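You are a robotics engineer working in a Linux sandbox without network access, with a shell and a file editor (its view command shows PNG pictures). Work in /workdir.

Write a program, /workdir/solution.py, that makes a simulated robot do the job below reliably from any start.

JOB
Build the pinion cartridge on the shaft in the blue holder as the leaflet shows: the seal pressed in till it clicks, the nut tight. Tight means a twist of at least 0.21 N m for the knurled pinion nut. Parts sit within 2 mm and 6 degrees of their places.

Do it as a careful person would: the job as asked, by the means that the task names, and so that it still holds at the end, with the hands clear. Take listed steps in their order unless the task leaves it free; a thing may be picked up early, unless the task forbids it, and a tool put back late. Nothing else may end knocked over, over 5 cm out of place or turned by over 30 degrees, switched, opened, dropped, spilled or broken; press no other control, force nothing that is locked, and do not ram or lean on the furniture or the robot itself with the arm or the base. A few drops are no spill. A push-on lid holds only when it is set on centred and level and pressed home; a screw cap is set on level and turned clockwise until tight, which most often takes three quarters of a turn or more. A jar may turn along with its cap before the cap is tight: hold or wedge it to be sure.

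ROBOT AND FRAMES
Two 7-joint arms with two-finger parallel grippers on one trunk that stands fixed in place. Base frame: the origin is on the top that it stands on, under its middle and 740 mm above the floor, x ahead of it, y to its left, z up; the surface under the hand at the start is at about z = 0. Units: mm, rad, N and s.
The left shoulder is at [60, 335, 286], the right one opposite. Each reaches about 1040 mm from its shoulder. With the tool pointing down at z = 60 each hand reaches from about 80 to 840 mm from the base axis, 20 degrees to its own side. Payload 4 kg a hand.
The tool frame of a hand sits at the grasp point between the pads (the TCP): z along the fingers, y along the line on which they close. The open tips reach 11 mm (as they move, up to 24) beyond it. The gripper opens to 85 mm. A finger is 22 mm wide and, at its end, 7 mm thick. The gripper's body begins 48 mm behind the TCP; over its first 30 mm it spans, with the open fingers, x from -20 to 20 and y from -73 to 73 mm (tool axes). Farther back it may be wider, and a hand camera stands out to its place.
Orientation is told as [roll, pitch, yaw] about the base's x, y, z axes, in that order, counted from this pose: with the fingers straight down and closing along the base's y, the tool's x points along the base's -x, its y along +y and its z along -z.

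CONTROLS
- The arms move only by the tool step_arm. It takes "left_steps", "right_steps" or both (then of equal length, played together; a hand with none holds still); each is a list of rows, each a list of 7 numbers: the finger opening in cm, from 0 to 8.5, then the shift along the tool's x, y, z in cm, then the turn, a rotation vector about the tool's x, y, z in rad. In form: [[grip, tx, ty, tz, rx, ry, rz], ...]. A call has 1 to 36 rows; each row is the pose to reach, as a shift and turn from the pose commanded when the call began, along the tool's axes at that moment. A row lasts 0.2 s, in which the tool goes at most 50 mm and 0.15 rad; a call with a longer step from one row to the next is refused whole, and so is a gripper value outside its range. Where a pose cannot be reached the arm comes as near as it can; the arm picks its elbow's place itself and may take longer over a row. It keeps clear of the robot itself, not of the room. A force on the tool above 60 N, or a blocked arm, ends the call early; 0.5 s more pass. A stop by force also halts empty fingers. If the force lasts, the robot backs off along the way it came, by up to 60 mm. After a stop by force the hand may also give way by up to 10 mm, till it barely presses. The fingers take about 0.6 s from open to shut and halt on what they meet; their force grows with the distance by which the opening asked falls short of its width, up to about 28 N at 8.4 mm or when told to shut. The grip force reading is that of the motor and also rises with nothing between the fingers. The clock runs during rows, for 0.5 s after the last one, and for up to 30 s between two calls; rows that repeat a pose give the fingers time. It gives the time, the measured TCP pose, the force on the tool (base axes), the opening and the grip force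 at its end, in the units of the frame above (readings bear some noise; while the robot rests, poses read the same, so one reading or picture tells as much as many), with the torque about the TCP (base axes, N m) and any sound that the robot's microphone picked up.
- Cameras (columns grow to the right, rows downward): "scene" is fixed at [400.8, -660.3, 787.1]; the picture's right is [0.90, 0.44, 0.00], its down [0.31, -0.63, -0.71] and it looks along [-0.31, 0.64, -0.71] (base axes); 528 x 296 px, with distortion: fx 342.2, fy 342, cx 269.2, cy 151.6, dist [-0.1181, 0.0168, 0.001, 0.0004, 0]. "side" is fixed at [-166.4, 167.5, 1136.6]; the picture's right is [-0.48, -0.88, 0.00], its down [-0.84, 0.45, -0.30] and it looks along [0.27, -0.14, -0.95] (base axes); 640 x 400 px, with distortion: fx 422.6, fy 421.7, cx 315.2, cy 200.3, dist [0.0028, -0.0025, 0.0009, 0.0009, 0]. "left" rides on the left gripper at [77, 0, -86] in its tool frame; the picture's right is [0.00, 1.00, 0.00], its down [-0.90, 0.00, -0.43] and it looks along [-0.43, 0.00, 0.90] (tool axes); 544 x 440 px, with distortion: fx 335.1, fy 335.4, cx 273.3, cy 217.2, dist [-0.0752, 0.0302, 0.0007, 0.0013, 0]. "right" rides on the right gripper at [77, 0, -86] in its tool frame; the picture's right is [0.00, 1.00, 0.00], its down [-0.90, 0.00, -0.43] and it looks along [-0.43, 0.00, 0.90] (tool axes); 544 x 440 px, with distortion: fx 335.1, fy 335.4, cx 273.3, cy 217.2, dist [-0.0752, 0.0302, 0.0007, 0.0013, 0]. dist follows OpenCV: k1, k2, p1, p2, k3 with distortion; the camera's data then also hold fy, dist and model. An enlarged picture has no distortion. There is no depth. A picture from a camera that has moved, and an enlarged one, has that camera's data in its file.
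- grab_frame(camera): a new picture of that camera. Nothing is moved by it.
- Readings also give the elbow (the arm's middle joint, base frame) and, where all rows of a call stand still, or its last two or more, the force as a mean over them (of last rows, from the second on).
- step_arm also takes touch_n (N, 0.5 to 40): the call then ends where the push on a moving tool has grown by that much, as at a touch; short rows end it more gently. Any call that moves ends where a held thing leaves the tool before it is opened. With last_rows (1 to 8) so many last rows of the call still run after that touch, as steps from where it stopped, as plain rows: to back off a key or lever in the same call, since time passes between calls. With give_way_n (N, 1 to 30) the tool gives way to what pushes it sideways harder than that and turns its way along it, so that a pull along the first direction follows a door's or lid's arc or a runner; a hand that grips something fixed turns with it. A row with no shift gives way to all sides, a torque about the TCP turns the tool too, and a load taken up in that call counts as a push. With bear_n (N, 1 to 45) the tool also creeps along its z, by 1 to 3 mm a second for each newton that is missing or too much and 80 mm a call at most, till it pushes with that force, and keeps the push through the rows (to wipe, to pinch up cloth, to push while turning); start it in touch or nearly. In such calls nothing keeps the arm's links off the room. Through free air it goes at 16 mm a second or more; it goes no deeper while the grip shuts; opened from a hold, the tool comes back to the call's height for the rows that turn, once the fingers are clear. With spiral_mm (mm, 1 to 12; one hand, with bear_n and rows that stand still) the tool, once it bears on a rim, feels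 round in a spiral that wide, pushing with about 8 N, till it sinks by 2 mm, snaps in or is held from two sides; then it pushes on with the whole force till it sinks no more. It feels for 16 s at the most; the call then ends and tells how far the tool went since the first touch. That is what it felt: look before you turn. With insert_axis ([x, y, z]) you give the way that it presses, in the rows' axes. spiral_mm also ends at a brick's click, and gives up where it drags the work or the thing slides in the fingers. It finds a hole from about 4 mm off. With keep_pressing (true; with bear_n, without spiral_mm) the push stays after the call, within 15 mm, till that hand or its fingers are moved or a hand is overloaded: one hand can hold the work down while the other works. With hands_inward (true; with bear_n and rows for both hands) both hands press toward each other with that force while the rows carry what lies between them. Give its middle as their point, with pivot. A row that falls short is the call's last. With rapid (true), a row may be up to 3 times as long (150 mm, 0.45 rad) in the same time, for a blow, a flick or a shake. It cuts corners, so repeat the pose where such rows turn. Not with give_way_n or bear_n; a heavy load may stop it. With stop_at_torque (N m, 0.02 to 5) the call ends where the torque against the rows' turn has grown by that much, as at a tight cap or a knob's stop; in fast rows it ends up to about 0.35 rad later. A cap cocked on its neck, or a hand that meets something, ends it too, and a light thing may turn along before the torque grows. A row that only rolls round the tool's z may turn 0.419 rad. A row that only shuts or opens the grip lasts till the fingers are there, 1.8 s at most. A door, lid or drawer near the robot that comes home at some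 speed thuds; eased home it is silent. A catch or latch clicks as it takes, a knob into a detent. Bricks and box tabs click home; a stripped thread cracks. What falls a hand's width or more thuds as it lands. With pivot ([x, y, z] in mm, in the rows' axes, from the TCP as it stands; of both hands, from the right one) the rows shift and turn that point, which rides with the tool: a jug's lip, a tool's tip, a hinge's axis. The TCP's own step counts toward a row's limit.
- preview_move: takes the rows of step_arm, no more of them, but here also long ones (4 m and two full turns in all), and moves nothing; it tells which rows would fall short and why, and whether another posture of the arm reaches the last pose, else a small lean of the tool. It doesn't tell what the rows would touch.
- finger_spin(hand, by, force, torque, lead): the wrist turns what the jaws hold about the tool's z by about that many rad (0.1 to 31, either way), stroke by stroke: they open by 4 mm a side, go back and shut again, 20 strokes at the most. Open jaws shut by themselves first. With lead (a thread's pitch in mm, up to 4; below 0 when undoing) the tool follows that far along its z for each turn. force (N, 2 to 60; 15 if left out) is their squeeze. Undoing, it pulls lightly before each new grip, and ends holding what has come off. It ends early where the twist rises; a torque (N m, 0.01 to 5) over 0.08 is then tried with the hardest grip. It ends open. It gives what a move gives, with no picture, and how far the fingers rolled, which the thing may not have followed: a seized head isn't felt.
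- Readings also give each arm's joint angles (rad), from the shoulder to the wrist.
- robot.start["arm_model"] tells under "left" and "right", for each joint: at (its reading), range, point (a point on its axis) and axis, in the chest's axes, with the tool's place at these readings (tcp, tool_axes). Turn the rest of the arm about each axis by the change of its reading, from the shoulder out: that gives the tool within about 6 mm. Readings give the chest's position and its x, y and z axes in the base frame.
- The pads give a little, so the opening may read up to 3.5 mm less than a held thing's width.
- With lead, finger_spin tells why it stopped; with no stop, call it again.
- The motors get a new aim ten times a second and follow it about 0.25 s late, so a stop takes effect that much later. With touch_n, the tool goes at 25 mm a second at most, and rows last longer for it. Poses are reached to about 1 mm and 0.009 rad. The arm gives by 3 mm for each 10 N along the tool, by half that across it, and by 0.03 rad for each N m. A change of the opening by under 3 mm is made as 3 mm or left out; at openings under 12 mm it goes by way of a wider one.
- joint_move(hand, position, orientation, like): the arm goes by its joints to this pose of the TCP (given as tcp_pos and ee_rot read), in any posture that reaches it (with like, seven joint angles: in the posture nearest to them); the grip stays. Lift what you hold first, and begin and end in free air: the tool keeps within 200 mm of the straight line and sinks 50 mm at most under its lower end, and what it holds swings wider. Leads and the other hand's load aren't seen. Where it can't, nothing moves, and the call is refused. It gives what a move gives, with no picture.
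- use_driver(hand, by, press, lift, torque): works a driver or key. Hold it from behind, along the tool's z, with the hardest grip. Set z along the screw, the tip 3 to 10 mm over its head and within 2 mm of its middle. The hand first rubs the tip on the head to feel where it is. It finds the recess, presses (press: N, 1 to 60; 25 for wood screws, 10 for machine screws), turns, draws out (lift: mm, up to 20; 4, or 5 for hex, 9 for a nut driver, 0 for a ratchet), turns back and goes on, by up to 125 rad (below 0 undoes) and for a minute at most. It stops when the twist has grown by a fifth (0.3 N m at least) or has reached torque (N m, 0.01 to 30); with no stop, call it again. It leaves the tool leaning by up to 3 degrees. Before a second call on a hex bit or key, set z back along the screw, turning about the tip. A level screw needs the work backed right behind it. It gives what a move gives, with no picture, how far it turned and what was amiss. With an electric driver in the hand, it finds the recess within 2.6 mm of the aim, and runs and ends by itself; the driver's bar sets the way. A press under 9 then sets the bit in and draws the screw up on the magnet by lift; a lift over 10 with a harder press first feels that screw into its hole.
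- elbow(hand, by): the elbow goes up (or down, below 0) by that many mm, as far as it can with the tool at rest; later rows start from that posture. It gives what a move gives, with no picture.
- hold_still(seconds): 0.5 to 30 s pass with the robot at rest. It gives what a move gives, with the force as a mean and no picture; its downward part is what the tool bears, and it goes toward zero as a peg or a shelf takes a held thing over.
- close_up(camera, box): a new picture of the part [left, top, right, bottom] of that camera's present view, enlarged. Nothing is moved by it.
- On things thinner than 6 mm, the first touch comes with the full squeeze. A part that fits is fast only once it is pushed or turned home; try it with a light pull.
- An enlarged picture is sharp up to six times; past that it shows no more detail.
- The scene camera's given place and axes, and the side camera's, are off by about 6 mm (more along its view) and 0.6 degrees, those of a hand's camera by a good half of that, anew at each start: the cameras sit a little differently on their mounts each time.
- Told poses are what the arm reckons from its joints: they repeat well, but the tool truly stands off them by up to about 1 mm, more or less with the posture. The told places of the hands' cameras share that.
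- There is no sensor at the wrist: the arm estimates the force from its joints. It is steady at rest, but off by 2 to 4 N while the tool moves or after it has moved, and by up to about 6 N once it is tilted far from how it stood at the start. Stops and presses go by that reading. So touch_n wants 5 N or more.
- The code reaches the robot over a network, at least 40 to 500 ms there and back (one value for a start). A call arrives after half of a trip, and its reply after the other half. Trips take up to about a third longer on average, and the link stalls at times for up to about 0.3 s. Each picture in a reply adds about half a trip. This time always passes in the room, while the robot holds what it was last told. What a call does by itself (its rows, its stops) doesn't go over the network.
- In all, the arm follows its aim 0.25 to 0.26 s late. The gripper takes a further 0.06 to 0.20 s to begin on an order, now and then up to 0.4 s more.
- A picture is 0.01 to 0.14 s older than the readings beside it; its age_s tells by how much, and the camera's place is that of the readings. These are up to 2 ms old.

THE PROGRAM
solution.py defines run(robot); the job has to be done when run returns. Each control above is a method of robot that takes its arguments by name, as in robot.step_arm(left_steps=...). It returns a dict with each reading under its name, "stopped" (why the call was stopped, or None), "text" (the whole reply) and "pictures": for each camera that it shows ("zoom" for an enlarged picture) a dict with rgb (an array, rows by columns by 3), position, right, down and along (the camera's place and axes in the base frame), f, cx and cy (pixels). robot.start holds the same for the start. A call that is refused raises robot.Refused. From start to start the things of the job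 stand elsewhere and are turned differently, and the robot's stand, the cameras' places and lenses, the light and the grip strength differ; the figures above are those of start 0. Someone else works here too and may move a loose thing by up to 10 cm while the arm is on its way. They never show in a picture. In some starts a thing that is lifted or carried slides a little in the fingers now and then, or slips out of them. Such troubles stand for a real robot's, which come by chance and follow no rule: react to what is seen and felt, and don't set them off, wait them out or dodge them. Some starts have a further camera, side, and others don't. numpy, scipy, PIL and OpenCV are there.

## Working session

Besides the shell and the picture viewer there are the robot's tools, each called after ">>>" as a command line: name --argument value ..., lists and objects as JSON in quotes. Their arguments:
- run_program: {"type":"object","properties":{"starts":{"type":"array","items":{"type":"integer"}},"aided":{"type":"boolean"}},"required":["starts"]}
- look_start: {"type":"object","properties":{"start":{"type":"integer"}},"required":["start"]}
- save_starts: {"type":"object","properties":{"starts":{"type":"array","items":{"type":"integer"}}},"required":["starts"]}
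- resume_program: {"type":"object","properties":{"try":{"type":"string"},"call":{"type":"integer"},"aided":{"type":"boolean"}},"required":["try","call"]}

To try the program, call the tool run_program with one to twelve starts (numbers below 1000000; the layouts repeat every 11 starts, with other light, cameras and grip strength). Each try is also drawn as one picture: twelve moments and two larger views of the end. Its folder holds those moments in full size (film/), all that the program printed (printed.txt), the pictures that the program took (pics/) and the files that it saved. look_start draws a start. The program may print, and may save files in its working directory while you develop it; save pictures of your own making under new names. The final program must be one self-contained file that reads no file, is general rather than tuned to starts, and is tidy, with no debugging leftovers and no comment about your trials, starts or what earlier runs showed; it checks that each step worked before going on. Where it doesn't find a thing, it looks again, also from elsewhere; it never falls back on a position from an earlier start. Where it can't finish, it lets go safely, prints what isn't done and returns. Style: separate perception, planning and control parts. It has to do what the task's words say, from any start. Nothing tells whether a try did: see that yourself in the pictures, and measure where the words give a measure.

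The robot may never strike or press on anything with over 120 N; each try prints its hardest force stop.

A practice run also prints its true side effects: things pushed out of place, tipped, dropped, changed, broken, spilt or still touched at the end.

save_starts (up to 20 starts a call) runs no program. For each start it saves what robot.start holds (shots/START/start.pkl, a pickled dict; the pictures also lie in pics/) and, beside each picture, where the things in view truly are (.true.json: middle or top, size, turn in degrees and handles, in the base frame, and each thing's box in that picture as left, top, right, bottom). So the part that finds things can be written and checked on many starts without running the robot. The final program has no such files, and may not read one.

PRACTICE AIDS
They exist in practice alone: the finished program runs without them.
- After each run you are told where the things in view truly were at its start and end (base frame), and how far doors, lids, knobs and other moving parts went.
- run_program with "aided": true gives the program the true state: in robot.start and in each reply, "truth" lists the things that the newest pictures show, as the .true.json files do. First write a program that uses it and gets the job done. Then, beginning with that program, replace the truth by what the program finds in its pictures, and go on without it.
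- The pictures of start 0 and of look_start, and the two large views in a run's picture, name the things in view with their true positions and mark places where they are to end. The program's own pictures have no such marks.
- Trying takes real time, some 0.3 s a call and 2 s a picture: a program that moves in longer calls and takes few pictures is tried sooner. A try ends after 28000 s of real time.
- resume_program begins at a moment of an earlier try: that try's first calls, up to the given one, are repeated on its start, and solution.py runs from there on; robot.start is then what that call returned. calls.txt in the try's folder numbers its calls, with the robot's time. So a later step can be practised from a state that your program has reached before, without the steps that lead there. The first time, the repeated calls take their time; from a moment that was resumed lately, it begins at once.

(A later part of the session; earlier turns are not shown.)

```bash
cd /workdir && cat src/parts.py src/bench.py src/scout.py
```

```text
from dataclasses import dataclass, replace
import numpy as np


@dataclass(frozen=True, eq=False)
class Part:
    """A turned part, in mm. Rings, tints and holes are placed by their radius and their height above its foot."""
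    name: str
    radius: float
    height: float
    width: float            # across the place where it is gripped
    hold: float             # height from which the pads touch it
    seat: float             # height of its foot above the bench once it is set on
    ledge: float            # height above which the finger tips have to stay on the way there
    rings: tuple            # circular edges that show from above
    tints: tuple            # colours that show from above
    holes: tuple = ()       # circle of six bolt holes, and the radius of each
    shelf: float = 0.0      # height of the rib on which it is laid out
    bite: float = 1.5       # how far the lower corners of the leaning pads reach below hold
    play: float = 14.0      # how much wider the fingers open to get round it
    squeeze: float = 18.0   # how much narrower than its width the fingers are told to close
    soft: bool = False      # whether it gives way to them
    leans: tuple = (30, 26, 34, 38)     # of the fingers, the best first: at 30 degrees the camera looks down the bore
    hover: float = 138.0    # height of its foot while it is centred on the shaft's tip
    gate: float = 0.0       # height of its foot where the shaft becomes a close fit
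    leeway: float = 0.25    # how far off centre it may be there
    likeness: float = 0.55  # least score of its edges in place, where those of other parts look much the same
    outline: tuple = ()     # corners of its side view
    band: tuple = ()        # heights between which it has its width
    underside: tuple = ()   # circular edges that show when it is upside down, if they differ
    colour: str = 'grey'    # of its underside and its flank
    slant: float = 90.0     # degrees by which its axis is off the upright when it lies on its side
    turn: float = 0.0       # degrees by which it has to be tipped, if it has fallen over
    heading: float = None   # where its top points, if it lies on its side

    def __hash__(self):
        return hash(self.name)

    def __eq__(self, other):
        return isinstance(other, Part) and self.name == other.name

    @property
    def opening(self):
        return self.width + self.play

    @property
    def gripped(self):
        """The opening of the fingers that hold it."""
        return self.width - self.soft * (self.squeeze - 1)

    @property
    def lowest(self):
        """The height down to which its foot can be taken in the fingers."""
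        return max(self.seat - 2, self.ledge + 1.5 + self.bite - self.hold)

    def lying_flat(self):
        """A thin part as it is taken from the bare bench: from straight above, with the very tips of the fingers."""
        return replace(self, hold=0.5, bite=0.5, leans=(0,))

    @property
    def side_view(self):
        """For each circle of its outline as it lies on its side: radius, way along the bench from the grip, height."""
        radii, along = (np.array(self.outline) - (0, np.mean(self.band))).T
        sin, cos = np.sin(np.radians(self.slant)), np.cos(np.radians(self.slant))
        return np.column_stack([radii, along * sin, along * cos + (radii * sin - along * cos).max()])

    def on_its_side(self):
        radii, along, heights = self.side_view.T
        middle = np.interp(0, along, heights)
        return replace(self, radius=np.hypot(radii, along).max(), height=(heights + radii).max(), hold=middle - 8,
                       bite=3.7, play=14, leans=(30, 45, 15, -30, -15, 0), turn=75, heading=0.0,
                       tints=((3, middle + self.width / 2, self.colour),))

    def upside_down(self):
        radius, level = max(self.outline)
        return replace(self, rings=self.underside, width=2 * radius, hold=max(self.height - level - 5, 3),
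                       bite=2, play=min(14, 85 - 2 * radius), leans=(-47,), turn=112,
                       tints=((*np.mean(self.underside[:2], 0), self.colour),))

    def after_a_fall(self):
        """The ways in which it can come to lie."""
        return [self] + ([self.upside_down()] if self.underside else []) + ([self.on_its_side()] if self.outline else [])


THIN_LEANS = (30, 26, 34, 38, 18, 44, 10)

SHIM = Part('brass shim', radius=19, height=1, width=38, hold=-5.5, seat=38, ledge=38,
            rings=((12.9, 1), (18.9, 1)), tints=((16, 1, 'brass'),),
            shelf=15, leans=THIN_LEANS, gate=70, likeness=0.33)
# A taper squeezes out of the pads, so the large cone is taken by the rib round its foot.
LARGE_CONE = Part('large bearing cone', radius=25, height=16, width=50, hold=1.2, seat=39, ledge=38,
                  rings=((13.54, 16), (16.58, 16), (19.4, 14)), tints=((15, 16, 'grey'), (18.4, 14, 'brass')),
                  bite=1.2, play=8, gate=70, likeness=0.45,
                  outline=((25, 0), (25, 2.5), (19.4, 14), (16.6, 16)), band=(0, 2.5),
                  underside=((13.5, 16), (24.9, 16)))
LARGE_CUP = Part('large bearing cup', radius=26, height=13, width=52, hold=3.5, seat=42, ledge=38,
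                 rings=((19.97, 13), (25.03, 13)), tints=((22.5, 13, 'grey'),), leeway=0.4, likeness=0.6,
                 outline=((26, 0), (26, 13)), band=(0, 13), underside=((22.95, 13), (25.4, 13)))
SLEEVE = Part('spacer sleeve', radius=16.5, height=22, width=33, hold=7.5, seat=55, ledge=55,
              rings=((13.68, 22), (16.2, 22)), tints=((14.8, 22, 'grey'),), leeway=0.4, likeness=0.63,
              outline=((16.5, 0), (16.5, 22)), band=(0, 22))
CAGE = Part('bearing cage', radius=41, height=59, width=59, hold=39.5, seat=44, ledge=52,
            rings=((26.2, 59), (29.4, 59)), tints=((27.8, 59, 'grey'), (24, 40, 'red')), holes=(36, 8, 3.25),
            leeway=0.4, outline=((41, 0), (41, 8), (29.5, 8), (29.5, 59)), band=(8, 51), slant=102.7,
            underside=((26.2, 59), (40.9, 59)), colour='red')
SMALL_CUP = Part('small bearing cup', radius=23.5, height=12, width=47, hold=5, seat=78, ledge=103,
                 rings=((20.45, 12), (23.05, 12)), tints=((21.7, 12, 'grey'),), hover=102.5, leeway=0.2, likeness=0.76,
                 outline=((23.5, 0), (23.5, 12)), band=(0, 12), underside=((17.6, 12), (22.6, 12)))
SMALL_CONE = Part('small bearing cone', radius=22.6, height=15.5, width=45, hold=8, seat=77, ledge=103,
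                  rings=((11, 15.7), (22.75, 15.7)), tints=((14, 15, 'grey'),), gate=115, likeness=0.58,
                  outline=((15.3, 0), (17.4, 2), (22.6, 13), (22.6, 15.5)), band=(8, 15.5), slant=65,
                  underside=((10.7, 15.5), (15.3, 15.5), (17.4, 13.5)))
SLINGER = Part('oil slinger', radius=21, height=2, width=42, hold=-5, seat=92.7, ledge=103,
               rings=((10.38, 2), (20.85, 2)), tints=((15.5, 2, 'grey'),),
               shelf=15, leans=THIN_LEANS, gate=115, likeness=0.45)
SEAL = Part('oil seal', radius=28, height=13, width=56, hold=3.5, seat=97, ledge=103,
            rings=((20, 10), (28, 10)), tints=((24, 10, 'green'),), squeeze=13, soft=True, leeway=0.4,
            outline=((25, 0), (25, 7), (28, 7), (28, 10)), band=(0, 10),
            underside=((16.2, 12.5), (24.15, 12.5), (27.9, 5.3)), colour='green')
FLANGE = Part('drive flange', radius=28, height=25, width=56, hold=15.5, seat=94, ledge=105,
              rings=((10.45, 25), (27.75, 25)), tints=((15, 25, 'grey'),), holes=(22.1, 25, 3.15),
              bite=2.5, leeway=0.4, likeness=0.52,
              outline=((18, 0), (18, 15), (28, 15), (28, 25)), band=(15, 25), slant=56,
              underside=((10.45, 25), (16, 25), (27.75, 10)))
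WASHER = Part('washer', radius=15, height=3, width=30, hold=-4.5, seat=119, ledge=119,
              rings=((7.8, 3), (14.7, 3)), tints=((11, 3, 'grey'),), shelf=15, leans=THIN_LEANS, leeway=0.4)
NUT = Part('nut', radius=16, height=16, width=32, hold=6.5, seat=129.5, ledge=122,
           rings=((7.26, 16), (15.1, 16)), tints=((11, 16, 'brass'),), bite=3.5, leeway=0.4,
           outline=((12, 0), (12, 4), (16, 4), (16, 16)), band=(4, 16),
           underside=((7.8, 16), (11.7, 16)), colour='brass')
LEAFLET_ORDER = (SHIM, LARGE_CONE, LARGE_CUP, SLEEVE, CAGE, SMALL_CUP, SMALL_CONE, SLINGER, SEAL, FLANGE, WASHER, NUT)

SHAFT_TOP = 132.0
SHAFT_STEPS = ((7, 132), (10, 116), (12.5, 71))     # radius and top of the thread, the splines and the journal
TIP_RINGS = ((5.6, 0.0),)
SPLINE_RIDGE = (9.2, 116.0)
HOLDER_SIDE = 100.0
NUT_PITCH = 1.5
NUT_TIGHT = 121.5
from scipy.spatial import Delaunay
from plan import *
from parts import *

ALL_YAWS = np.radians(np.arange(-180, 180, 15))
FINE_YAWS = np.radians(np.arange(-180, 180, 10))


class Bench:
    """What is known of the work: where the shaft stands, what is on it, and where the loose parts lie."""

    def __init__(self, planner):
        self.planner = planner
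        self.tip = None
        self.phase = 0.0            # of the shaft's splines
        self.mouth = np.zeros(3)    # from the shaft's tip to the middle of the cage, which has some play
        self.holder_yaw = 0.0
        self.places = {}
        self.first_places = {}
        self.last_places = {}
        self.dropped = set()        # parts that may have fallen over
        self.fitted = []

    @property
    def axis(self):
        return self.tip * [1, 1, 0]

    def note_holder(self, middle, yaw):
        self.tip, self.holder_yaw = np.append(middle, SHAFT_TOP), yaw
        self.planner.allow(middle + [[-330, -420], [330, 420]])
        self.update()

    def note(self, part, foot):
        self.places.pop(part, None)
        self.places[part] = self.last_places[part] = foot
        self.first_places.setdefault(part, foot)
        self.update()

    def ways_to_lie(self, parts):
        return [way for part in parts for way in (part.after_a_fall() if part in self.dropped else [part])]

    def as_it_lies(self, part):
        return next(known for known in self.places if known == part)

    def forget(self, part):
        self.places.pop(part, None)
        self.update()

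    def forget_around(self, point):
        """Doubt the places of the parts near this point."""
        for part, foot in list(self.places.items()):
            if np.hypot(*(foot - point)[:2]) < 130:
                self.forget(part)

    def note_tip(self, seen):
        if seen.match > 0.55:
            self.tip = np.append(seen.foot[:2], SHAFT_TOP)

    def note_mouth(self, seen):
        if seen.match > 0.55:
            self.mouth = (seen.foot - self.tip) * [1, 1, 0]

    def centre_for(self, part):
        """The point on which a part is centred: the small cup goes into the cage, the others go onto the shaft."""
        return self.tip + self.mouth * (part is SMALL_CUP)

    def left_near_shaft(self, part, within=45):
        last = self.last_places.get(part)
        return part not in self.places and last is not None and np.hypot(*(last - self.tip)[:2]) < within

    def is_threaded(self, part):
        """Whether the part left the fingers with the shaft already through its bore."""
        return self.left_near_shaft(part, 5) and self.last_places[part][2] < SHAFT_TOP - 2

    def close_survey(self):
        """With the parts found, the arms may go low between them."""
        xs = [foot[0] for foot in self.places.values()] + [self.tip[0]]
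        self.planner.strip = np.array([min(xs) - 70, max(xs) + 70])
        self.planner.floor = 0.0

    def may_hold_part(self, point):
        return self.tip is None or 40 < np.hypot(*(point - self.tip)[:2]) < 560

    def likelihood(self, spots, parts):
        """How likely each spot is to hold what is missing: in front of the robot, round the holder, where it was."""
        if self.tip is None:
            return np.exp(-(((spots[:, :2] - (160, 0)) / (110, 450)) ** 2).sum(1))
        around = 1 / (1 + (np.abs((spots - self.tip)[:, :2] / (200, 350)) ** 6).sum(1)) ** 2
        return sum(0.05 * around + 1 / (1 + (np.hypot(*(spots - self.last_places[part])[:, :2].T) / 120) ** 8)
                   if part in self.last_places else around for part in parts)

    def rib_posts(self):
        return np.array([(*foot[:2], 30, 0, part.shelf)
                         for part, foot in self.first_places.items() if part.shelf]).reshape(-1, 5)

    def board_yaws(self):
        """Turns of the tool at which the fingers close across the ribs, that is, along the board."""
        ribs = self.rib_posts()[:, :2]
        if len(ribs) < 2:
            return FINE_YAWS
        x, y = np.linalg.svd(ribs - ribs.mean(0))[2][0]
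        return np.arctan2(y, x) + np.radians([side + turn for side in (90, 270) for turn in (-20, -10, 0, 10, 20)])

    def posts(self, without=None):
        """The loose parts, as upright posts."""
        return np.array([(*foot[:2], part.radius, 0, foot[2] + part.height)
                         for part, foot in self.places.items() if part != without]).reshape(-1, 5)

    def shaft_posts(self):
        return np.array([(*self.tip[:2], radius, 0, top) for radius, top in SHAFT_STEPS])

    def all_posts(self, without=None):
        return np.vstack([self.posts(without), self.rib_posts(), self.planner.tower, self.planner.fixed_posts])

    def free_spots(self, part, near, room=22):
        """Bare spots among the laid-out parts with this much room round the part, the nearest first."""
        corners = np.array([foot[:2] for foot in self.first_places.values()])
        spots = np.mgrid[-200:201:25, -350:351:25, 0:1].reshape(3, -1).T + self.axis
        spots = spots[(Delaunay(corners).find_simplex(spots[:, :2]) >= 0)
                      & (post_gap(spots, self.all_posts(without=part)).min(1) > part.radius + room)]
        return spots[np.argsort(np.linalg.norm(spots - near, axis=1))]

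    def update(self):
        """Tell the planner what stands on the bench."""
        self.planner.things = np.vstack([self.posts(), self.rib_posts()])
        if self.tip is None:
            return
        holder = np.array([(0, 0, 50, 0, 9), (0, 0, 38, 0, 42)] + [
            (sx * x, sy * y, r, 0, top) for sx in (-1, 1) for sy in (-1, 1)
            for x, y, r, top in ((41, 41, 11, 12), (36, 22, 15, 9), (22, 36, 15, 9))], float)
        holder[:, :2] = holder[:, :2] @ rot(self.holder_yaw * UP)[:2, :2].T + self.tip[:2]
        stack = [(*self.tip[:2], part.width / 2, 0, part.seat + part.height) for part in self.fitted]
        stack += [(*self.tip[:2], CAGE.radius, 0, 53)] * (CAGE in self.fitted)
        self.planner.tower = np.vstack([holder, self.shaft_posts()] + stack)
from control import *
from vision import *
from tactics import *


class Scout:
    """Takes the hands, and with them the cameras, to where they are needed."""

    def __init__(self, robot, planner, arms, bench, tactics):
        self.robot, self.planner, self.arms, self.bench, self.tactics = robot, planner, arms, bench, tactics
        self.mounts = {}

    def go(self, arm, postures):
        """Take the arm to the first of these postures, after moving the other one out of the way of all."""
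        idle = self.arms[HANDS[arm.hand == 'left']]
        way = np.linspace(self.planner.posture[arm.hand], postures[0], 5)
        for rest in self.planner.rests(idle.hand, np.vstack([way[1:], postures]))[:4]:
            with suppress(Trouble):
                idle.travel(rest)
                break
        arm.travel(postures[0])

    def take(self, stances, opening=None):
        """Go to the start of the best stance to which there is a way; returns its arm and the stance."""
        for _ in range(min(len(stances), 5)):
            stance = min(stances, key=self.planner.effort)
            arm = self.arms[stance.hand]
            try:
                arm.grip(arm.opening if opening is None else opening)
                self.go(arm, stance.postures)
                return arm, stance
            except Dropped:
                raise
            except Trouble:
                log('take failed', sys.exc_info()[1], stance.postures[0])  # dbg
                self.planner.missed.append(stance.postures[0])
        raise Trouble('no arm can get there')

    def reach(self, stances, opening):
        """Like take, for an empty hand, whose camera is calibrated first if need be."""
        if stances and stances[0].hand not in self.mounts:
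            self.calibrate(stances[0].hand)
        return self.take(stances, opening)

    def look(self, arm, point=None, radius=None):
        """A picture from the resting hand; enlarged about a point if one is given."""
        arm.call('hold_still', seconds=0.5)
        return self.picture(arm, point, radius)

    def picture(self, arm, point=None, radius=None):
        pose = camera_pose(arm.tcp, arm.axes, self.mounts.get(arm.hand, np.zeros(6)))
        if point is None:
            return View(self.robot.grab_frame(camera=arm.hand)['pictures'][arm.hand], pose)
        whole = View(self.robot.start['pictures'][arm.hand], pose)
        size = np.array(whole.rgb.shape[1::-1])
        half = size / 2 * np.clip(2 * radius * whole.scale(point) / size[1], 1 / 6, 0.99)
        middle = np.clip(whole.project(point), half, size - half)
        box = [int(round(v)) for v in (*(middle - half), *(middle + half))]
        return View(self.robot.close_up(camera=arm.hand, box=box)['pictures']['zoom'], pose)

    def outlooks(self, hand):
        """Random postures from which the hand's camera looks down on the bench, with the camera's poses."""
        planner, kin, count = self.planner, self.planner.arms[hand], 1500
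        draw = planner.random.uniform
        tcp = draw((*planner.room[0], 235), (*planner.room[1], 310), (count, 3))
        axes = rot(draw(-np.pi, np.pi, (count, 1)) * UP) @ TOOL_DOWN @ rot(draw(0.15, 0.7, (count, 1)) * [0, 1, 0])
        reach = np.linalg.norm(tcp - kin.hand * axes[:, :, 2] - kin.shoulder, axis=1)
        q = kin.seeds(tcp, axes, *np.zeros((2, count)))[(reach > 250) & (reach < 710)]
        q = q[kin.slack(q) > 0.15]
        q = q[planner.gap(hand, q, hand_balls(85), np.vstack([planner.things, planner.tower]), table=True) > 30]
        _, _, tcp, axes = kin.forward(q)
        return q, tcp + axes @ CAMERA_PLACE, axes @ CAMERA_AXES

    def chances(self, eyes, cameras, spots, hand=None):
        """The chance that a thing at each spot is made out from each camera pose; with hand, past the robot too."""
        rays = spots - eyes[:, None]
        x, y, z = np.moveaxis(rays @ cameras, -1, 0)
        framed = (np.abs(x) < 0.72 * z) & (y > -0.56 * z) & ((y < 0.08 * z) | (y < 0.42 * z) & (np.abs(x) < 0.22 * z))
        chance = framed * np.interp(-unit(rays)[..., 2], np.cos(np.radians([48, 38, 24])), [0, 0.5, 0.92])
        if hand:
            idle = HANDS[hand == 'left']
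            bodies = np.vstack([self.planner.body(idle, self.planner.posture[idle]), MAST_BALLS])
            posts = np.vstack([self.planner.fixed_posts, self.planner.tower])
            for eye, row in zip(eyes, chance):
                line = eye + np.linspace(0.1, 0.97, 12)[:, None] * (spots[row > 0] - eye)[:, None]
                row[row > 0] *= np.minimum(post_gap(line, posts).min((1, 2)), ball_gap(line, bodies).min((1, 2))) > 15
        return chance

    def next_outlook(self, spots, weights):
        """Move one of the cameras to where it stands to find the most for the way; returns its arm."""
        planner, options = self.planner, []
        for hand in HANDS:
            q, eyes, cameras = self.outlooks(hand)
            way = 1.5 + planner.travel(q, planner.posture[hand])
            best = np.argsort(-(self.chances(eyes, cameras, spots) @ weights) / way)[:40]
            gains = self.chances(eyes[best], cameras[best], spots, hand) @ weights / way[best]
            options += [(gain, hand, posture) for gain, posture in zip(gains, q[best])]
        for _, hand, posture in sorted(options, key=lambda option: -option[0])[:10]:
            with suppress(Trouble):
                self.arms[hand].grip(85)
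                self.go(self.arms[hand], posture[None])
                return self.arms[hand]
        raise Trouble('there is no place to look from')

    def scan(self, arm, view, parts):
        """Take a close look at whatever in the view may be one of these parts, and note where they lie."""
        bench, tried = self.bench, []
        for near in candidates(view, bench.ways_to_lie(parts)):
            known = tried + list(bench.places.values())
            if any(np.hypot(*(near - foot)[:2]) < 22 for foot in known) or not bench.may_hold_part(near):
                continue
            tried.append(near)
            part, foot, score = recognise(self.picture(arm, near + 15 * UP, 48), near, bench.ways_to_lie(LEAFLET_ORDER))
            if score > (0.85 if part in bench.places else 0.52) and part not in bench.fitted:
                fallen = part in bench.first_places and foot[2] < part.shelf / 2
                bench.note(part, view.level(foot, 0.0 if fallen else part.shelf))
            if all(part in bench.places for part in parts):
                return

    def search(self, parts, views=12):
        """Look over the bench, from one place after another, till the holder and these parts are found."""
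        bench = self.bench
        spots = np.mgrid[-150:520:30, -900:901:30, 10:11].reshape(3, -1).T.astype(float)
        spots = spots[post_gap(spots, self.planner.fixed_posts).min(1) > 15]
        unseen = np.ones(len(spots))
        for _ in range(views):
            missing = [part for part in parts if part not in bench.places]
            if bench.tip is not None and not missing:
                return
            weights = unseen * bench.likelihood(spots, missing)
            wanted = weights > 0.02 * weights.max()
            arm = self.next_outlook(spots[wanted], weights[wanted])
            view = self.look(arm)
            holder = find_holder(view) if bench.tip is None else None
            log('survey', arm.hand, view.eye, holder)  # dbg
            if holder:
                bench.note_holder(*holder)
            self.scan(arm, view, missing)
            unseen *= 1 - self.chances(view.eye[None], view.axes[None], spots, arm.hand)[0]

    def calibrate(self, hand):
        """Learn how the hand's camera sits, from several views of the shaft's tip, if that is within its reach."""
        stances = self.tactics.round_tip(hand)
        if not stances:
            return
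        arm, stance = self.take(stances, 85)
        tip, shots = self.bench.tip, []
        for k, (tcp, axes) in enumerate(zip(stance.points, stance.turns)):
            arm.move(tcp, axes)
            if k == 2:
                continue
            view = self.look(arm, tip, 18 if shots else 30)
            seen = locate(view, TIP_RINGS, tip, 8 if shots else 16, (-5, 0, 5), rise=10)
            log('calib', seen.foot, seen.match)  # dbg
            if seen.match > 0.7:
                tip = seen.foot
                shots.append((arm.tcp, arm.axes, (seen.foot - view.eye) @ view.axes))
        mount, tip, agreeing = fit_mount(shots) if shots else (None, None, 0)
        log('calibrated', hand, len(shots), mount, tip, agreeing)  # dbg
        if agreeing < 5:
            raise Trouble("the shaft's tip did not show clearly")
        self.mounts[hand] = mount
        self.bench.tip = np.append(tip[:2], SHAFT_TOP)
        self.bench.update()
```

```bash
cd /workdir && cat src/tactics.py src/control.py
```

```text
from bench import *

LOOK_LEANS = np.radians([30, 26, 34, 38])
CRAMPED_LEANS = np.radians([30, 36, 42, 48])
SHIFT_LEANS = np.radians([-30, -25, -20, -10, 0, 10, 20, 25, 30, 40])
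SPIN_LEANS = np.radians([0, -3, 3, -5, 5, -7, 7, -10, 10])
LOW_LEANS = np.radians([-45, 64])       # beyond these, the hand's body meets the bench
SIXTH = np.pi / 3
NUT_FIRST_TURN = 1.1
NUDGE_TURN = 0.6
HOOK_DEPTH = 4.0


def hold_offset(axes, leans, part):
    """From the part's foot to the TCP, so that the lower corners of the pads grip it a little past its middle."""
    slope = np.maximum(np.abs(np.tan(leans)), 1e-6)
    past = np.minimum(part.bite / slope, PAD_HALF_WIDTH * np.cos(leans))
    side = np.where(leans >= 0, 1., -1.)[..., None]
    corner = (part.hold - past * slope)[..., None] * UP - side * past[..., None] * unit(axes[..., 0] * [1, 1, 0])
    return corner + side * PAD_HALF_WIDTH * axes[..., 0] - tip_reach(part.gripped) * axes[..., 2]


class Tactics:
    """Chooses the hand and the stance for each step of the job."""

    def __init__(self, planner, bench):
        self.planner, self.bench = planner, bench

    def upright(self, hand, part, foot, rises, yaws, leans, posts, twists=0):
        """Stances that hold the part level at these heights above foot, turned by twists about its axis."""
        rises, twists = np.broadcast_arrays(rises, twists)

        def waypoints(axes, leans):
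            turns = rot(twists[:, None] * UP) @ axes
            return foot + hold_offset(turns, leans + 0 * rises, part) + rises[:, None] * UP, turns
        return self.planner.stances(hand, yaws, leans, waypoints, hand_balls(part.opening), posts,
                                    lambda leans: 6 * (not part.turn) * np.abs(leans - np.radians(part.leans[0])))

    def cornered(self, hand, corners, yaws, leans, opening, posts, twists=0):
        """Stances with the lower corners of the leaning finger tips about these points, turned there by twists."""
        def waypoints(axes, leans):
            turns = rot(np.broadcast_to(twists, len(corners))[:, None] * UP) @ axes
            return (corners - 2.5 * unit(turns[..., 0] * [1, 1, 0]) + PAD_HALF_WIDTH * turns[..., 0]
                    - tip_reach(opening) * turns[..., 2]), turns
        return self.planner.stances(hand, yaws, leans, waypoints, hand_balls(opening), posts,
                                    lambda leans: 12 * np.abs(leans - LOOK_LEANS[0]))

    def on_bench(self, hand, part, foot, leans):
        """Stances to take or to leave a loose part: above it, half way down, and round it."""
        on_rib = foot[2] > 11
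        yaws = self.bench.board_yaws() if on_rib else FINE_YAWS
        posts = np.vstack([self.bench.posts(without=part), self.planner.tower, NO_POSTS if on_rib else self.bench.rib_posts()])
        rises = (part.height - part.hold + 45, 15, 0)
        if part.heading is None:
            return self.upright(hand, part, foot, rises, yaws, leans, posts)
        # From its side, a part comes up with the end on top over which the wrist leans.
        return [stance for stance in self.upright(hand, part, foot, rises, part.heading + np.array([0, np.pi]), leans, posts)
                if (stance.lean > 0) == (np.cos(stance.yaw - part.heading) > 0)]

    def on_shaft(self, hand, part, yaws, leans):
        """Stances to bring a part down over the shaft; for the nut, to give it its first turn too."""
        posts = np.vstack([self.bench.posts(without=part), self.bench.shaft_posts()])
        twists = (0, 0, -NUT_FIRST_TURN / 2, -NUT_FIRST_TURN) if part is NUT else 0
        rises = (165, 130, 130, 130) if part is NUT else (165, 130, part.lowest)
        return self.upright(hand, part, self.bench.axis, rises, yaws, leans, posts, twists)

    def followed(self, firsts, seconds):
        """Those first stances that a second one can follow at the same lean, with the cost of that added."""
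        found = []
        for lean in {second.lean for second in seconds}:
            matching = [second for second in seconds if second.lean == lean][:30]
            for first in [first for first in firsts if first.lean == lean][:40]:
                found.append(replace(first, cost=first.cost + min(
                    second.cost + 0.4 * self.planner.travel(first.postures[0], second.postures[0]) for second in matching)))
        return found

    def best_hand(self, options, ready):
        """From one list of stances for each hand, the one with the best stance; ready are the hands already in use."""
        return min(options, key=lambda stances: min(
            (self.planner.effort(stance) + (stance.hand not in ready) for stance in stances), default=np.inf))

    def carry(self, part, foot, ready):
        """One hand's stances to take a part from foot: to the shaft, or, if it has fallen over, to be tipped up."""
        leans = np.radians(part.leans)
        options = [self.on_bench(hand, part, foot, leans) for hand in HANDS]
        return self.best_hand(options if part.turn else [
            takes and self.followed(takes, self.on_shaft(hand, part, ALL_YAWS, leans))
            for hand, takes in zip(HANDS, options)], ready)

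    def shift(self, part, spot, leans, ready):
        """One hand's stances to take a part from where it lies to another spot."""
        options = [self.on_bench(hand, part, self.bench.places[part], leans) for hand in HANDS]
        return self.best_hand([takes and self.followed(takes, self.on_bench(hand, part, spot, leans))
                               for hand, takes in zip(HANDS, options)], ready)

    def relay(self, part, ready):
        """Stances to take a part that is awkward to reach, and a spot for it that is not."""
        for spot in self.bench.free_spots(part, self.bench.places[part])[:48:4]:
            stances = self.shift(part, spot, SHIFT_LEANS, ready)
            if stances and self.carry(part, spot, ready):
                return stances, spot
        return [], None

    def drag(self, part, ready):
        """Stances that hook the shut finger tips into the bore of a hemmed-in part, and a spot to draw it to."""
        foot, posts = self.bench.places[part], self.bench.all_posts(without=part)
        for spot in self.bench.free_spots(part, foot)[:40:2]:
            room = post_gap(np.linspace(foot, spot, 16) + UP, posts).min(1)
            if room.min() < min(room[0] - 1, part.radius + 4) or not self.carry(part, spot, ready):
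                continue
            corners = np.array([foot + 45 * UP, foot, spot, spot + 45 * UP]) + (part.height - HOOK_DEPTH) * UP
            yaws = np.arctan2(*(spot - foot)[1::-1]) + np.radians(np.arange(-60, 61, 15))
            stances = self.best_hand([self.cornered(hand, corners, yaws, CRAMPED_LEANS, 0, posts) for hand in HANDS], ready)
            if stances:
                return stances, spot
        return [], None

    def settle(self, hand, part, lean):
        """Stances to lower a fallen part, taken at this lean, tipped up till it touches the bench; and the spot."""
        lean = np.clip(lean + np.radians(-part.turn if lean > 0 else part.turn), *LOW_LEANS)
        tipped, foot = replace(part, hold=2.5, bite=1.5, height=30, heading=None), self.bench.last_places[part]
        for spot in [*self.bench.free_spots(part, foot, 45)[::2], *self.bench.free_spots(part, foot)[::2], foot]:
            stances = self.on_bench(hand, tipped, spot, [lean])
            if stances:
                return stances, spot
        return [], None

    def above(self, part, ready):
        """Stances with the camera above a loose part."""
        corners = self.bench.places[part] + np.outer([part.height + 55], UP)
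        return self.best_hand([self.cornered(hand, corners, ALL_YAWS, CRAMPED_LEANS, 60, self.bench.all_posts())
                               for hand in HANDS], ready)

    def over_shaft(self, hands, heights, opening, twists=0):
        """Stances with the finger tips on either side of the shaft at these heights and the camera above it."""
        corners, posts = self.bench.axis + np.outer(heights, UP), np.vstack([self.bench.posts(), self.bench.shaft_posts()[:1]])
        return [stance for hand in hands
                for stance in self.cornered(hand, corners, ALL_YAWS, LOOK_LEANS, opening, posts, twists)]

    def round_nut(self, ready):
        """Stances as upright as may be, in which the wrist is free to roll both ways with the nut in the jaws."""
        for sweep in (1.3, 0.8, 0.4):
            rolls = rot(np.array([0, 0, 0.5, 1, 0, -0.5, -1])[:, None] * sweep * UP)
            rises = np.array([175] + [131] * 6)[:, None] * UP

            def waypoints(axes, leans):
                return self.bench.axis + rises - (tip_reach(NUT.width) - 6) * axes[..., 2], axes @ rolls
            stances = [stance for hand in HANDS for stance in self.planner.stances(
                hand, ALL_YAWS, SPIN_LEANS, waypoints, hand_balls(NUT.width + 16), self.bench.posts(),
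                lambda leans: 25 * np.abs(leans) + (hand not in ready))]
            if stances:
                return stances
        return []

    def round_tip(self, hand):
        """Stances that show the shaft's tip to the hand's camera from several sides and distances."""
        sights = np.array([(10, 0, 62)] * 4 + [(10, 35, 62), (10, -35, 62), (-10, 0, 125)], float)
        posts = np.vstack([self.planner.things, self.planner.tower])
        for least_lean, roll in ((15, 0.55), (15, 0.3), (0, 0.55), (0, 0.3)):
            rolls = rot(np.array([0, roll, 0, -roll, 0, 0, 0])[:, None] * UP)

            def waypoints(axes, leans):
                turns = axes @ rolls
                return self.bench.tip - (turns @ sights[..., None])[..., 0], turns
            stances = self.planner.stances(hand, ALL_YAWS, np.radians(np.arange(least_lean, 41, 5)), waypoints,
                                           hand_balls(85), posts, lambda leans: 5 * np.abs(leans - LOOK_LEANS[0]))
            if stances:
                return stances
        return []
from plan import *
from parts import *


TOUCH = 6.0


class Trouble(Exception):
    """A step did not work out; the caller may try it another way."""


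class Refusal(Trouble):
    """The robot did not accept a call."""


class Dropped(Trouble):
    """The held part has left the fingers."""


class Arm:
    """Moves one hand in the base frame and keeps its latest readings."""

    def __init__(self, robot, planner, hand):
        self.robot, self.planner, self.hand = robot, planner, hand
        self.reading = robot.start
        self.aim, self.aim_axes = self.tcp, self.axes
        self.opening = min(self.width, 85.0)
        self.part = None
        self.lean = 0.0
        self.sounds = ''

    @property
    def tcp(self):
        return np.array(self.reading[self.hand + '_tcp_pos'], float)

    @property
    def axes(self):
        return from_rpy(self.reading[self.hand + '_ee_rot'])

    @property
    def width(self):
        return self.reading[self.hand + '_gripper_width']

    @property
    def force(self):
        return np.array(self.reading[self.hand + '_ft_force'], float)

    def holds(self, part):
        """Whether something keeps the fingers from closing; a soft part lets them close, but not without force."""
        if part.soft:
            return self.reading[self.hand + '_grip_force'] > 0.9
        return self.width > part.width - part.squeeze + 4

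    def call(self, control, **arguments):
        try:
            self.reading = getattr(self.robot, control)(**arguments)
        except self.robot.Refused as refusal:
            raise Refusal(f'{control} was refused: {refusal}') from None
        for hand in HANDS:
            self.planner.posture[hand] = np.array(self.reading[hand + '_joint angles'])
        self.sounds += self.reading.get('heard') or ''
        stopped = self.reading['stopped']
        if self.part and ('left the tool' in (stopped or '') or not self.holds(self.part)):
            self.aim, self.aim_axes = self.tcp, self.axes
            raise Dropped(f'the {self.part.name} slipped out of the fingers')
        return stopped

    def rows(self, poses):
        back = self.aim_axes.T
        return [[float(v) for v in (self.opening / 10, *(back @ (tcp - self.aim) / 10), *rotvec(back @ axes))]
                for tcp, axes in poses]

    def follow(self, poses, **options):
        """Run through the poses, one a row; returns why it stopped early, or None."""
        stopped = self.call('step_arm', **{self.hand + '_steps': self.rows(poses)}, **options)
        if stopped or 'bear_n' in options or np.linalg.norm(self.tcp - poses[-1][0]) > 3:
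            line = poses[-1][0] - self.aim
            line = unit(line) if np.linalg.norm(line) > 0.5 else UP
            reached = self.aim + line * (line @ (self.tcp - self.aim))
            self.aim = reached if np.linalg.norm(reached - self.tcp) < 1.5 else self.tcp
            if np.linalg.norm(rotvec(self.aim_axes.T @ self.axes)) > 0.015:
                self.aim_axes = self.axes
        else:
            self.aim, self.aim_axes = poses[-1]
        return stopped

    def line(self, tcp, axes=None, speed=150.0, spin=0.6, eased=False):
        """Poses along the straight line to a pose, at speed mm/s and spin rad/s; eased, they start and end softly."""
        turn = np.zeros(3) if axes is None else rotvec(axes @ self.aim_axes.T)
        count = max(np.linalg.norm(tcp - self.aim) / speed, np.linalg.norm(turn) / spin) / 0.2
        shares = np.linspace(0, 1, int(np.clip(np.ceil(1.5 * count + 3 if eased else count), 1, 36)) + 1)[1:]
        return [(self.aim + (tcp - self.aim) * share, rot(turn * share) @ self.aim_axes)
                for share in (shares ** 2 * (3 - 2 * shares) if eased else shares)]

    def move(self, tcp, axes=None, speed=150.0, spin=0.6):
        """A straight move through free air."""
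        stopped = self.follow(self.line(tcp, axes, speed, spin, eased=self.part is not None))
        if stopped or np.linalg.norm(self.tcp - tcp) > 6:
            raise Trouble(f'the {self.hand} hand did not get to its aim: {stopped}')

    def rise(self, height, speed=120.0):
        """Go straight up to this height, or as far as the arm can."""
        for _ in range(3):
            poses = self.line(np.append(self.aim[:2], height), speed=speed, eased=self.part is not None)
            if height < self.aim[2] + 1 or not self.follow(poses):
                return

    def feel(self, tcp, speed=12.0):
        """Go slowly toward a point; returns whether something was touched on the way."""
        return self.follow(self.line(tcp, speed=speed), touch_n=TOUCH) is not None

    def wind(self, height, size):
        """Feel down to this height in small circles, so that a close fit finds its way before it catches."""
        shares, top = np.linspace(0, 1, 37)[1:], self.aim
        radii = size * np.minimum(1, 9 * np.minimum(shares, 1 - shares))
        shifts = np.stack([radii * np.cos(9 * np.pi * shares), radii * np.sin(9 * np.pi * shares), shares * (height - top[2])], 1)
        self.follow([(top + shift, self.aim_axes) for shift in shifts], touch_n=TOUCH)

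    def bear(self, force, poses=None):
        """Push straight down with this force, while standing still or running through the poses."""
        self.follow(poses or [(self.aim, self.aim_axes)] * 8, bear_n=force, insert_axis=(-UP @ self.aim_axes).tolist())

    def arc(self, centre, angles):
        """Poses turned by these angles about the upright through centre."""
        return [(centre + turn @ (self.aim - centre), turn @ self.aim_axes) for turn in rot(np.outer(angles, UP))]

    def stirring(self, centre, size, turn=0.0):
        """Poses that circle by up to size mm and rock about the upright through centre, and turn on by turn rad."""
        shares = np.linspace(0, 1, 17)[1:]
        angles = 2 * np.pi * shares
        shifts = size * np.sin(angles / 2)[:, None] * np.stack([np.cos(2 * angles), np.sin(2 * angles), 0 * angles], 1)
        poses = self.arc(centre, 0.13 * size * np.sin(angles) + turn * shares)
        return [(tcp + shift, axes) for (tcp, axes), shift in zip(poses, shifts)]

    def grip(self, opening):
        if abs(opening - self.opening) > 0.5:
            self.opening = float(np.clip(opening, 0, 85))
            self.follow([(self.aim, self.aim_axes)] * 2)

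    def grasp(self, part, lean):
        """Close the fingers on a part, and check that they have it."""
        self.grip(part.width - part.squeeze)
        if not (self.holds(part) and (part.soft or -4 < self.width - part.width < 1.5)):
            raise Trouble(f'the fingers closed to {self.width:.0f} mm, which is not its width')
        self.part, self.lean = part, lean

    def release(self):
        """Open the fingers just clear of the held part."""
        part, self.part = self.part, None
        self.grip(part.opening)

    def spin(self, angle, torque):
        """Turn a nut on with the wrist; returns how far the fingers rolled and whether the torque was reached."""
        stopped = self.call('finger_spin', hand=self.hand, by=angle, force=20, torque=torque, lead=NUT_PITCH) or ''
        self.aim, self.aim_axes, self.opening = self.tcp, self.axes, self.width
        return abs(self.reading['fingers rolled']), 'twist' in stopped

    def glide(self, posture):
        """Take the tool in rows along the path that it has when the joints go straight to this posture."""
        start = self.planner.posture[self.hand]
        path = np.linspace(start, posture, int(np.abs(posture - start).sum() / 0.045) + 2)
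        poses = list(zip(*self.planner.arms[self.hand].forward(path)[2:]))
        for first in range(0, len(poses), 36):
            if self.follow(poses[first:first + 36]) or np.linalg.norm(self.tcp - poses[:first + 36][-1][0]) > 6:
                raise Trouble(f'the {self.hand} arm fell short on its way')

    def swing(self, posture):
        """Go by the joints to this posture; close by the robot's own body, where that is refused, go in rows."""
        _, _, tcp, axes = self.planner.arms[self.hand].forward(posture)
        try:
            stopped = self.call('joint_move', hand=self.hand, position=tcp[0].tolist(),
                                orientation=to_rpy(axes[0]).tolist(), like=posture.tolist())
        except Refusal:
            if (posture * self.planner.posture[self.hand])[1::4].min() < 0.03:
                raise
            return self.glide(posture)
        self.aim, self.aim_axes = (self.tcp, self.axes) if stopped else (tcp[0], axes[0])
        if stopped or np.linalg.norm(self.tcp - tcp[0]) > 6:
            raise Trouble(f'the {self.hand} arm was stopped on its way: {stopped}')

    def travel(self, posture):
        """Find a clear way to the posture and take it."""
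        planner = self.planner
        if np.abs(posture - planner.posture[self.hand]).max() < 0.004:
            return
        shape = hand_balls(self.width, self.part and (self.part.radius, max(self.part.hold, 0)))
        legs = planner.route(self.hand, posture, shape, np.vstack([planner.things, planner.tower]))
        if legs is None:
            raise Trouble(f'no clear way for the {self.hand} arm')
        for leg in legs:
            self.swing(leg)
```

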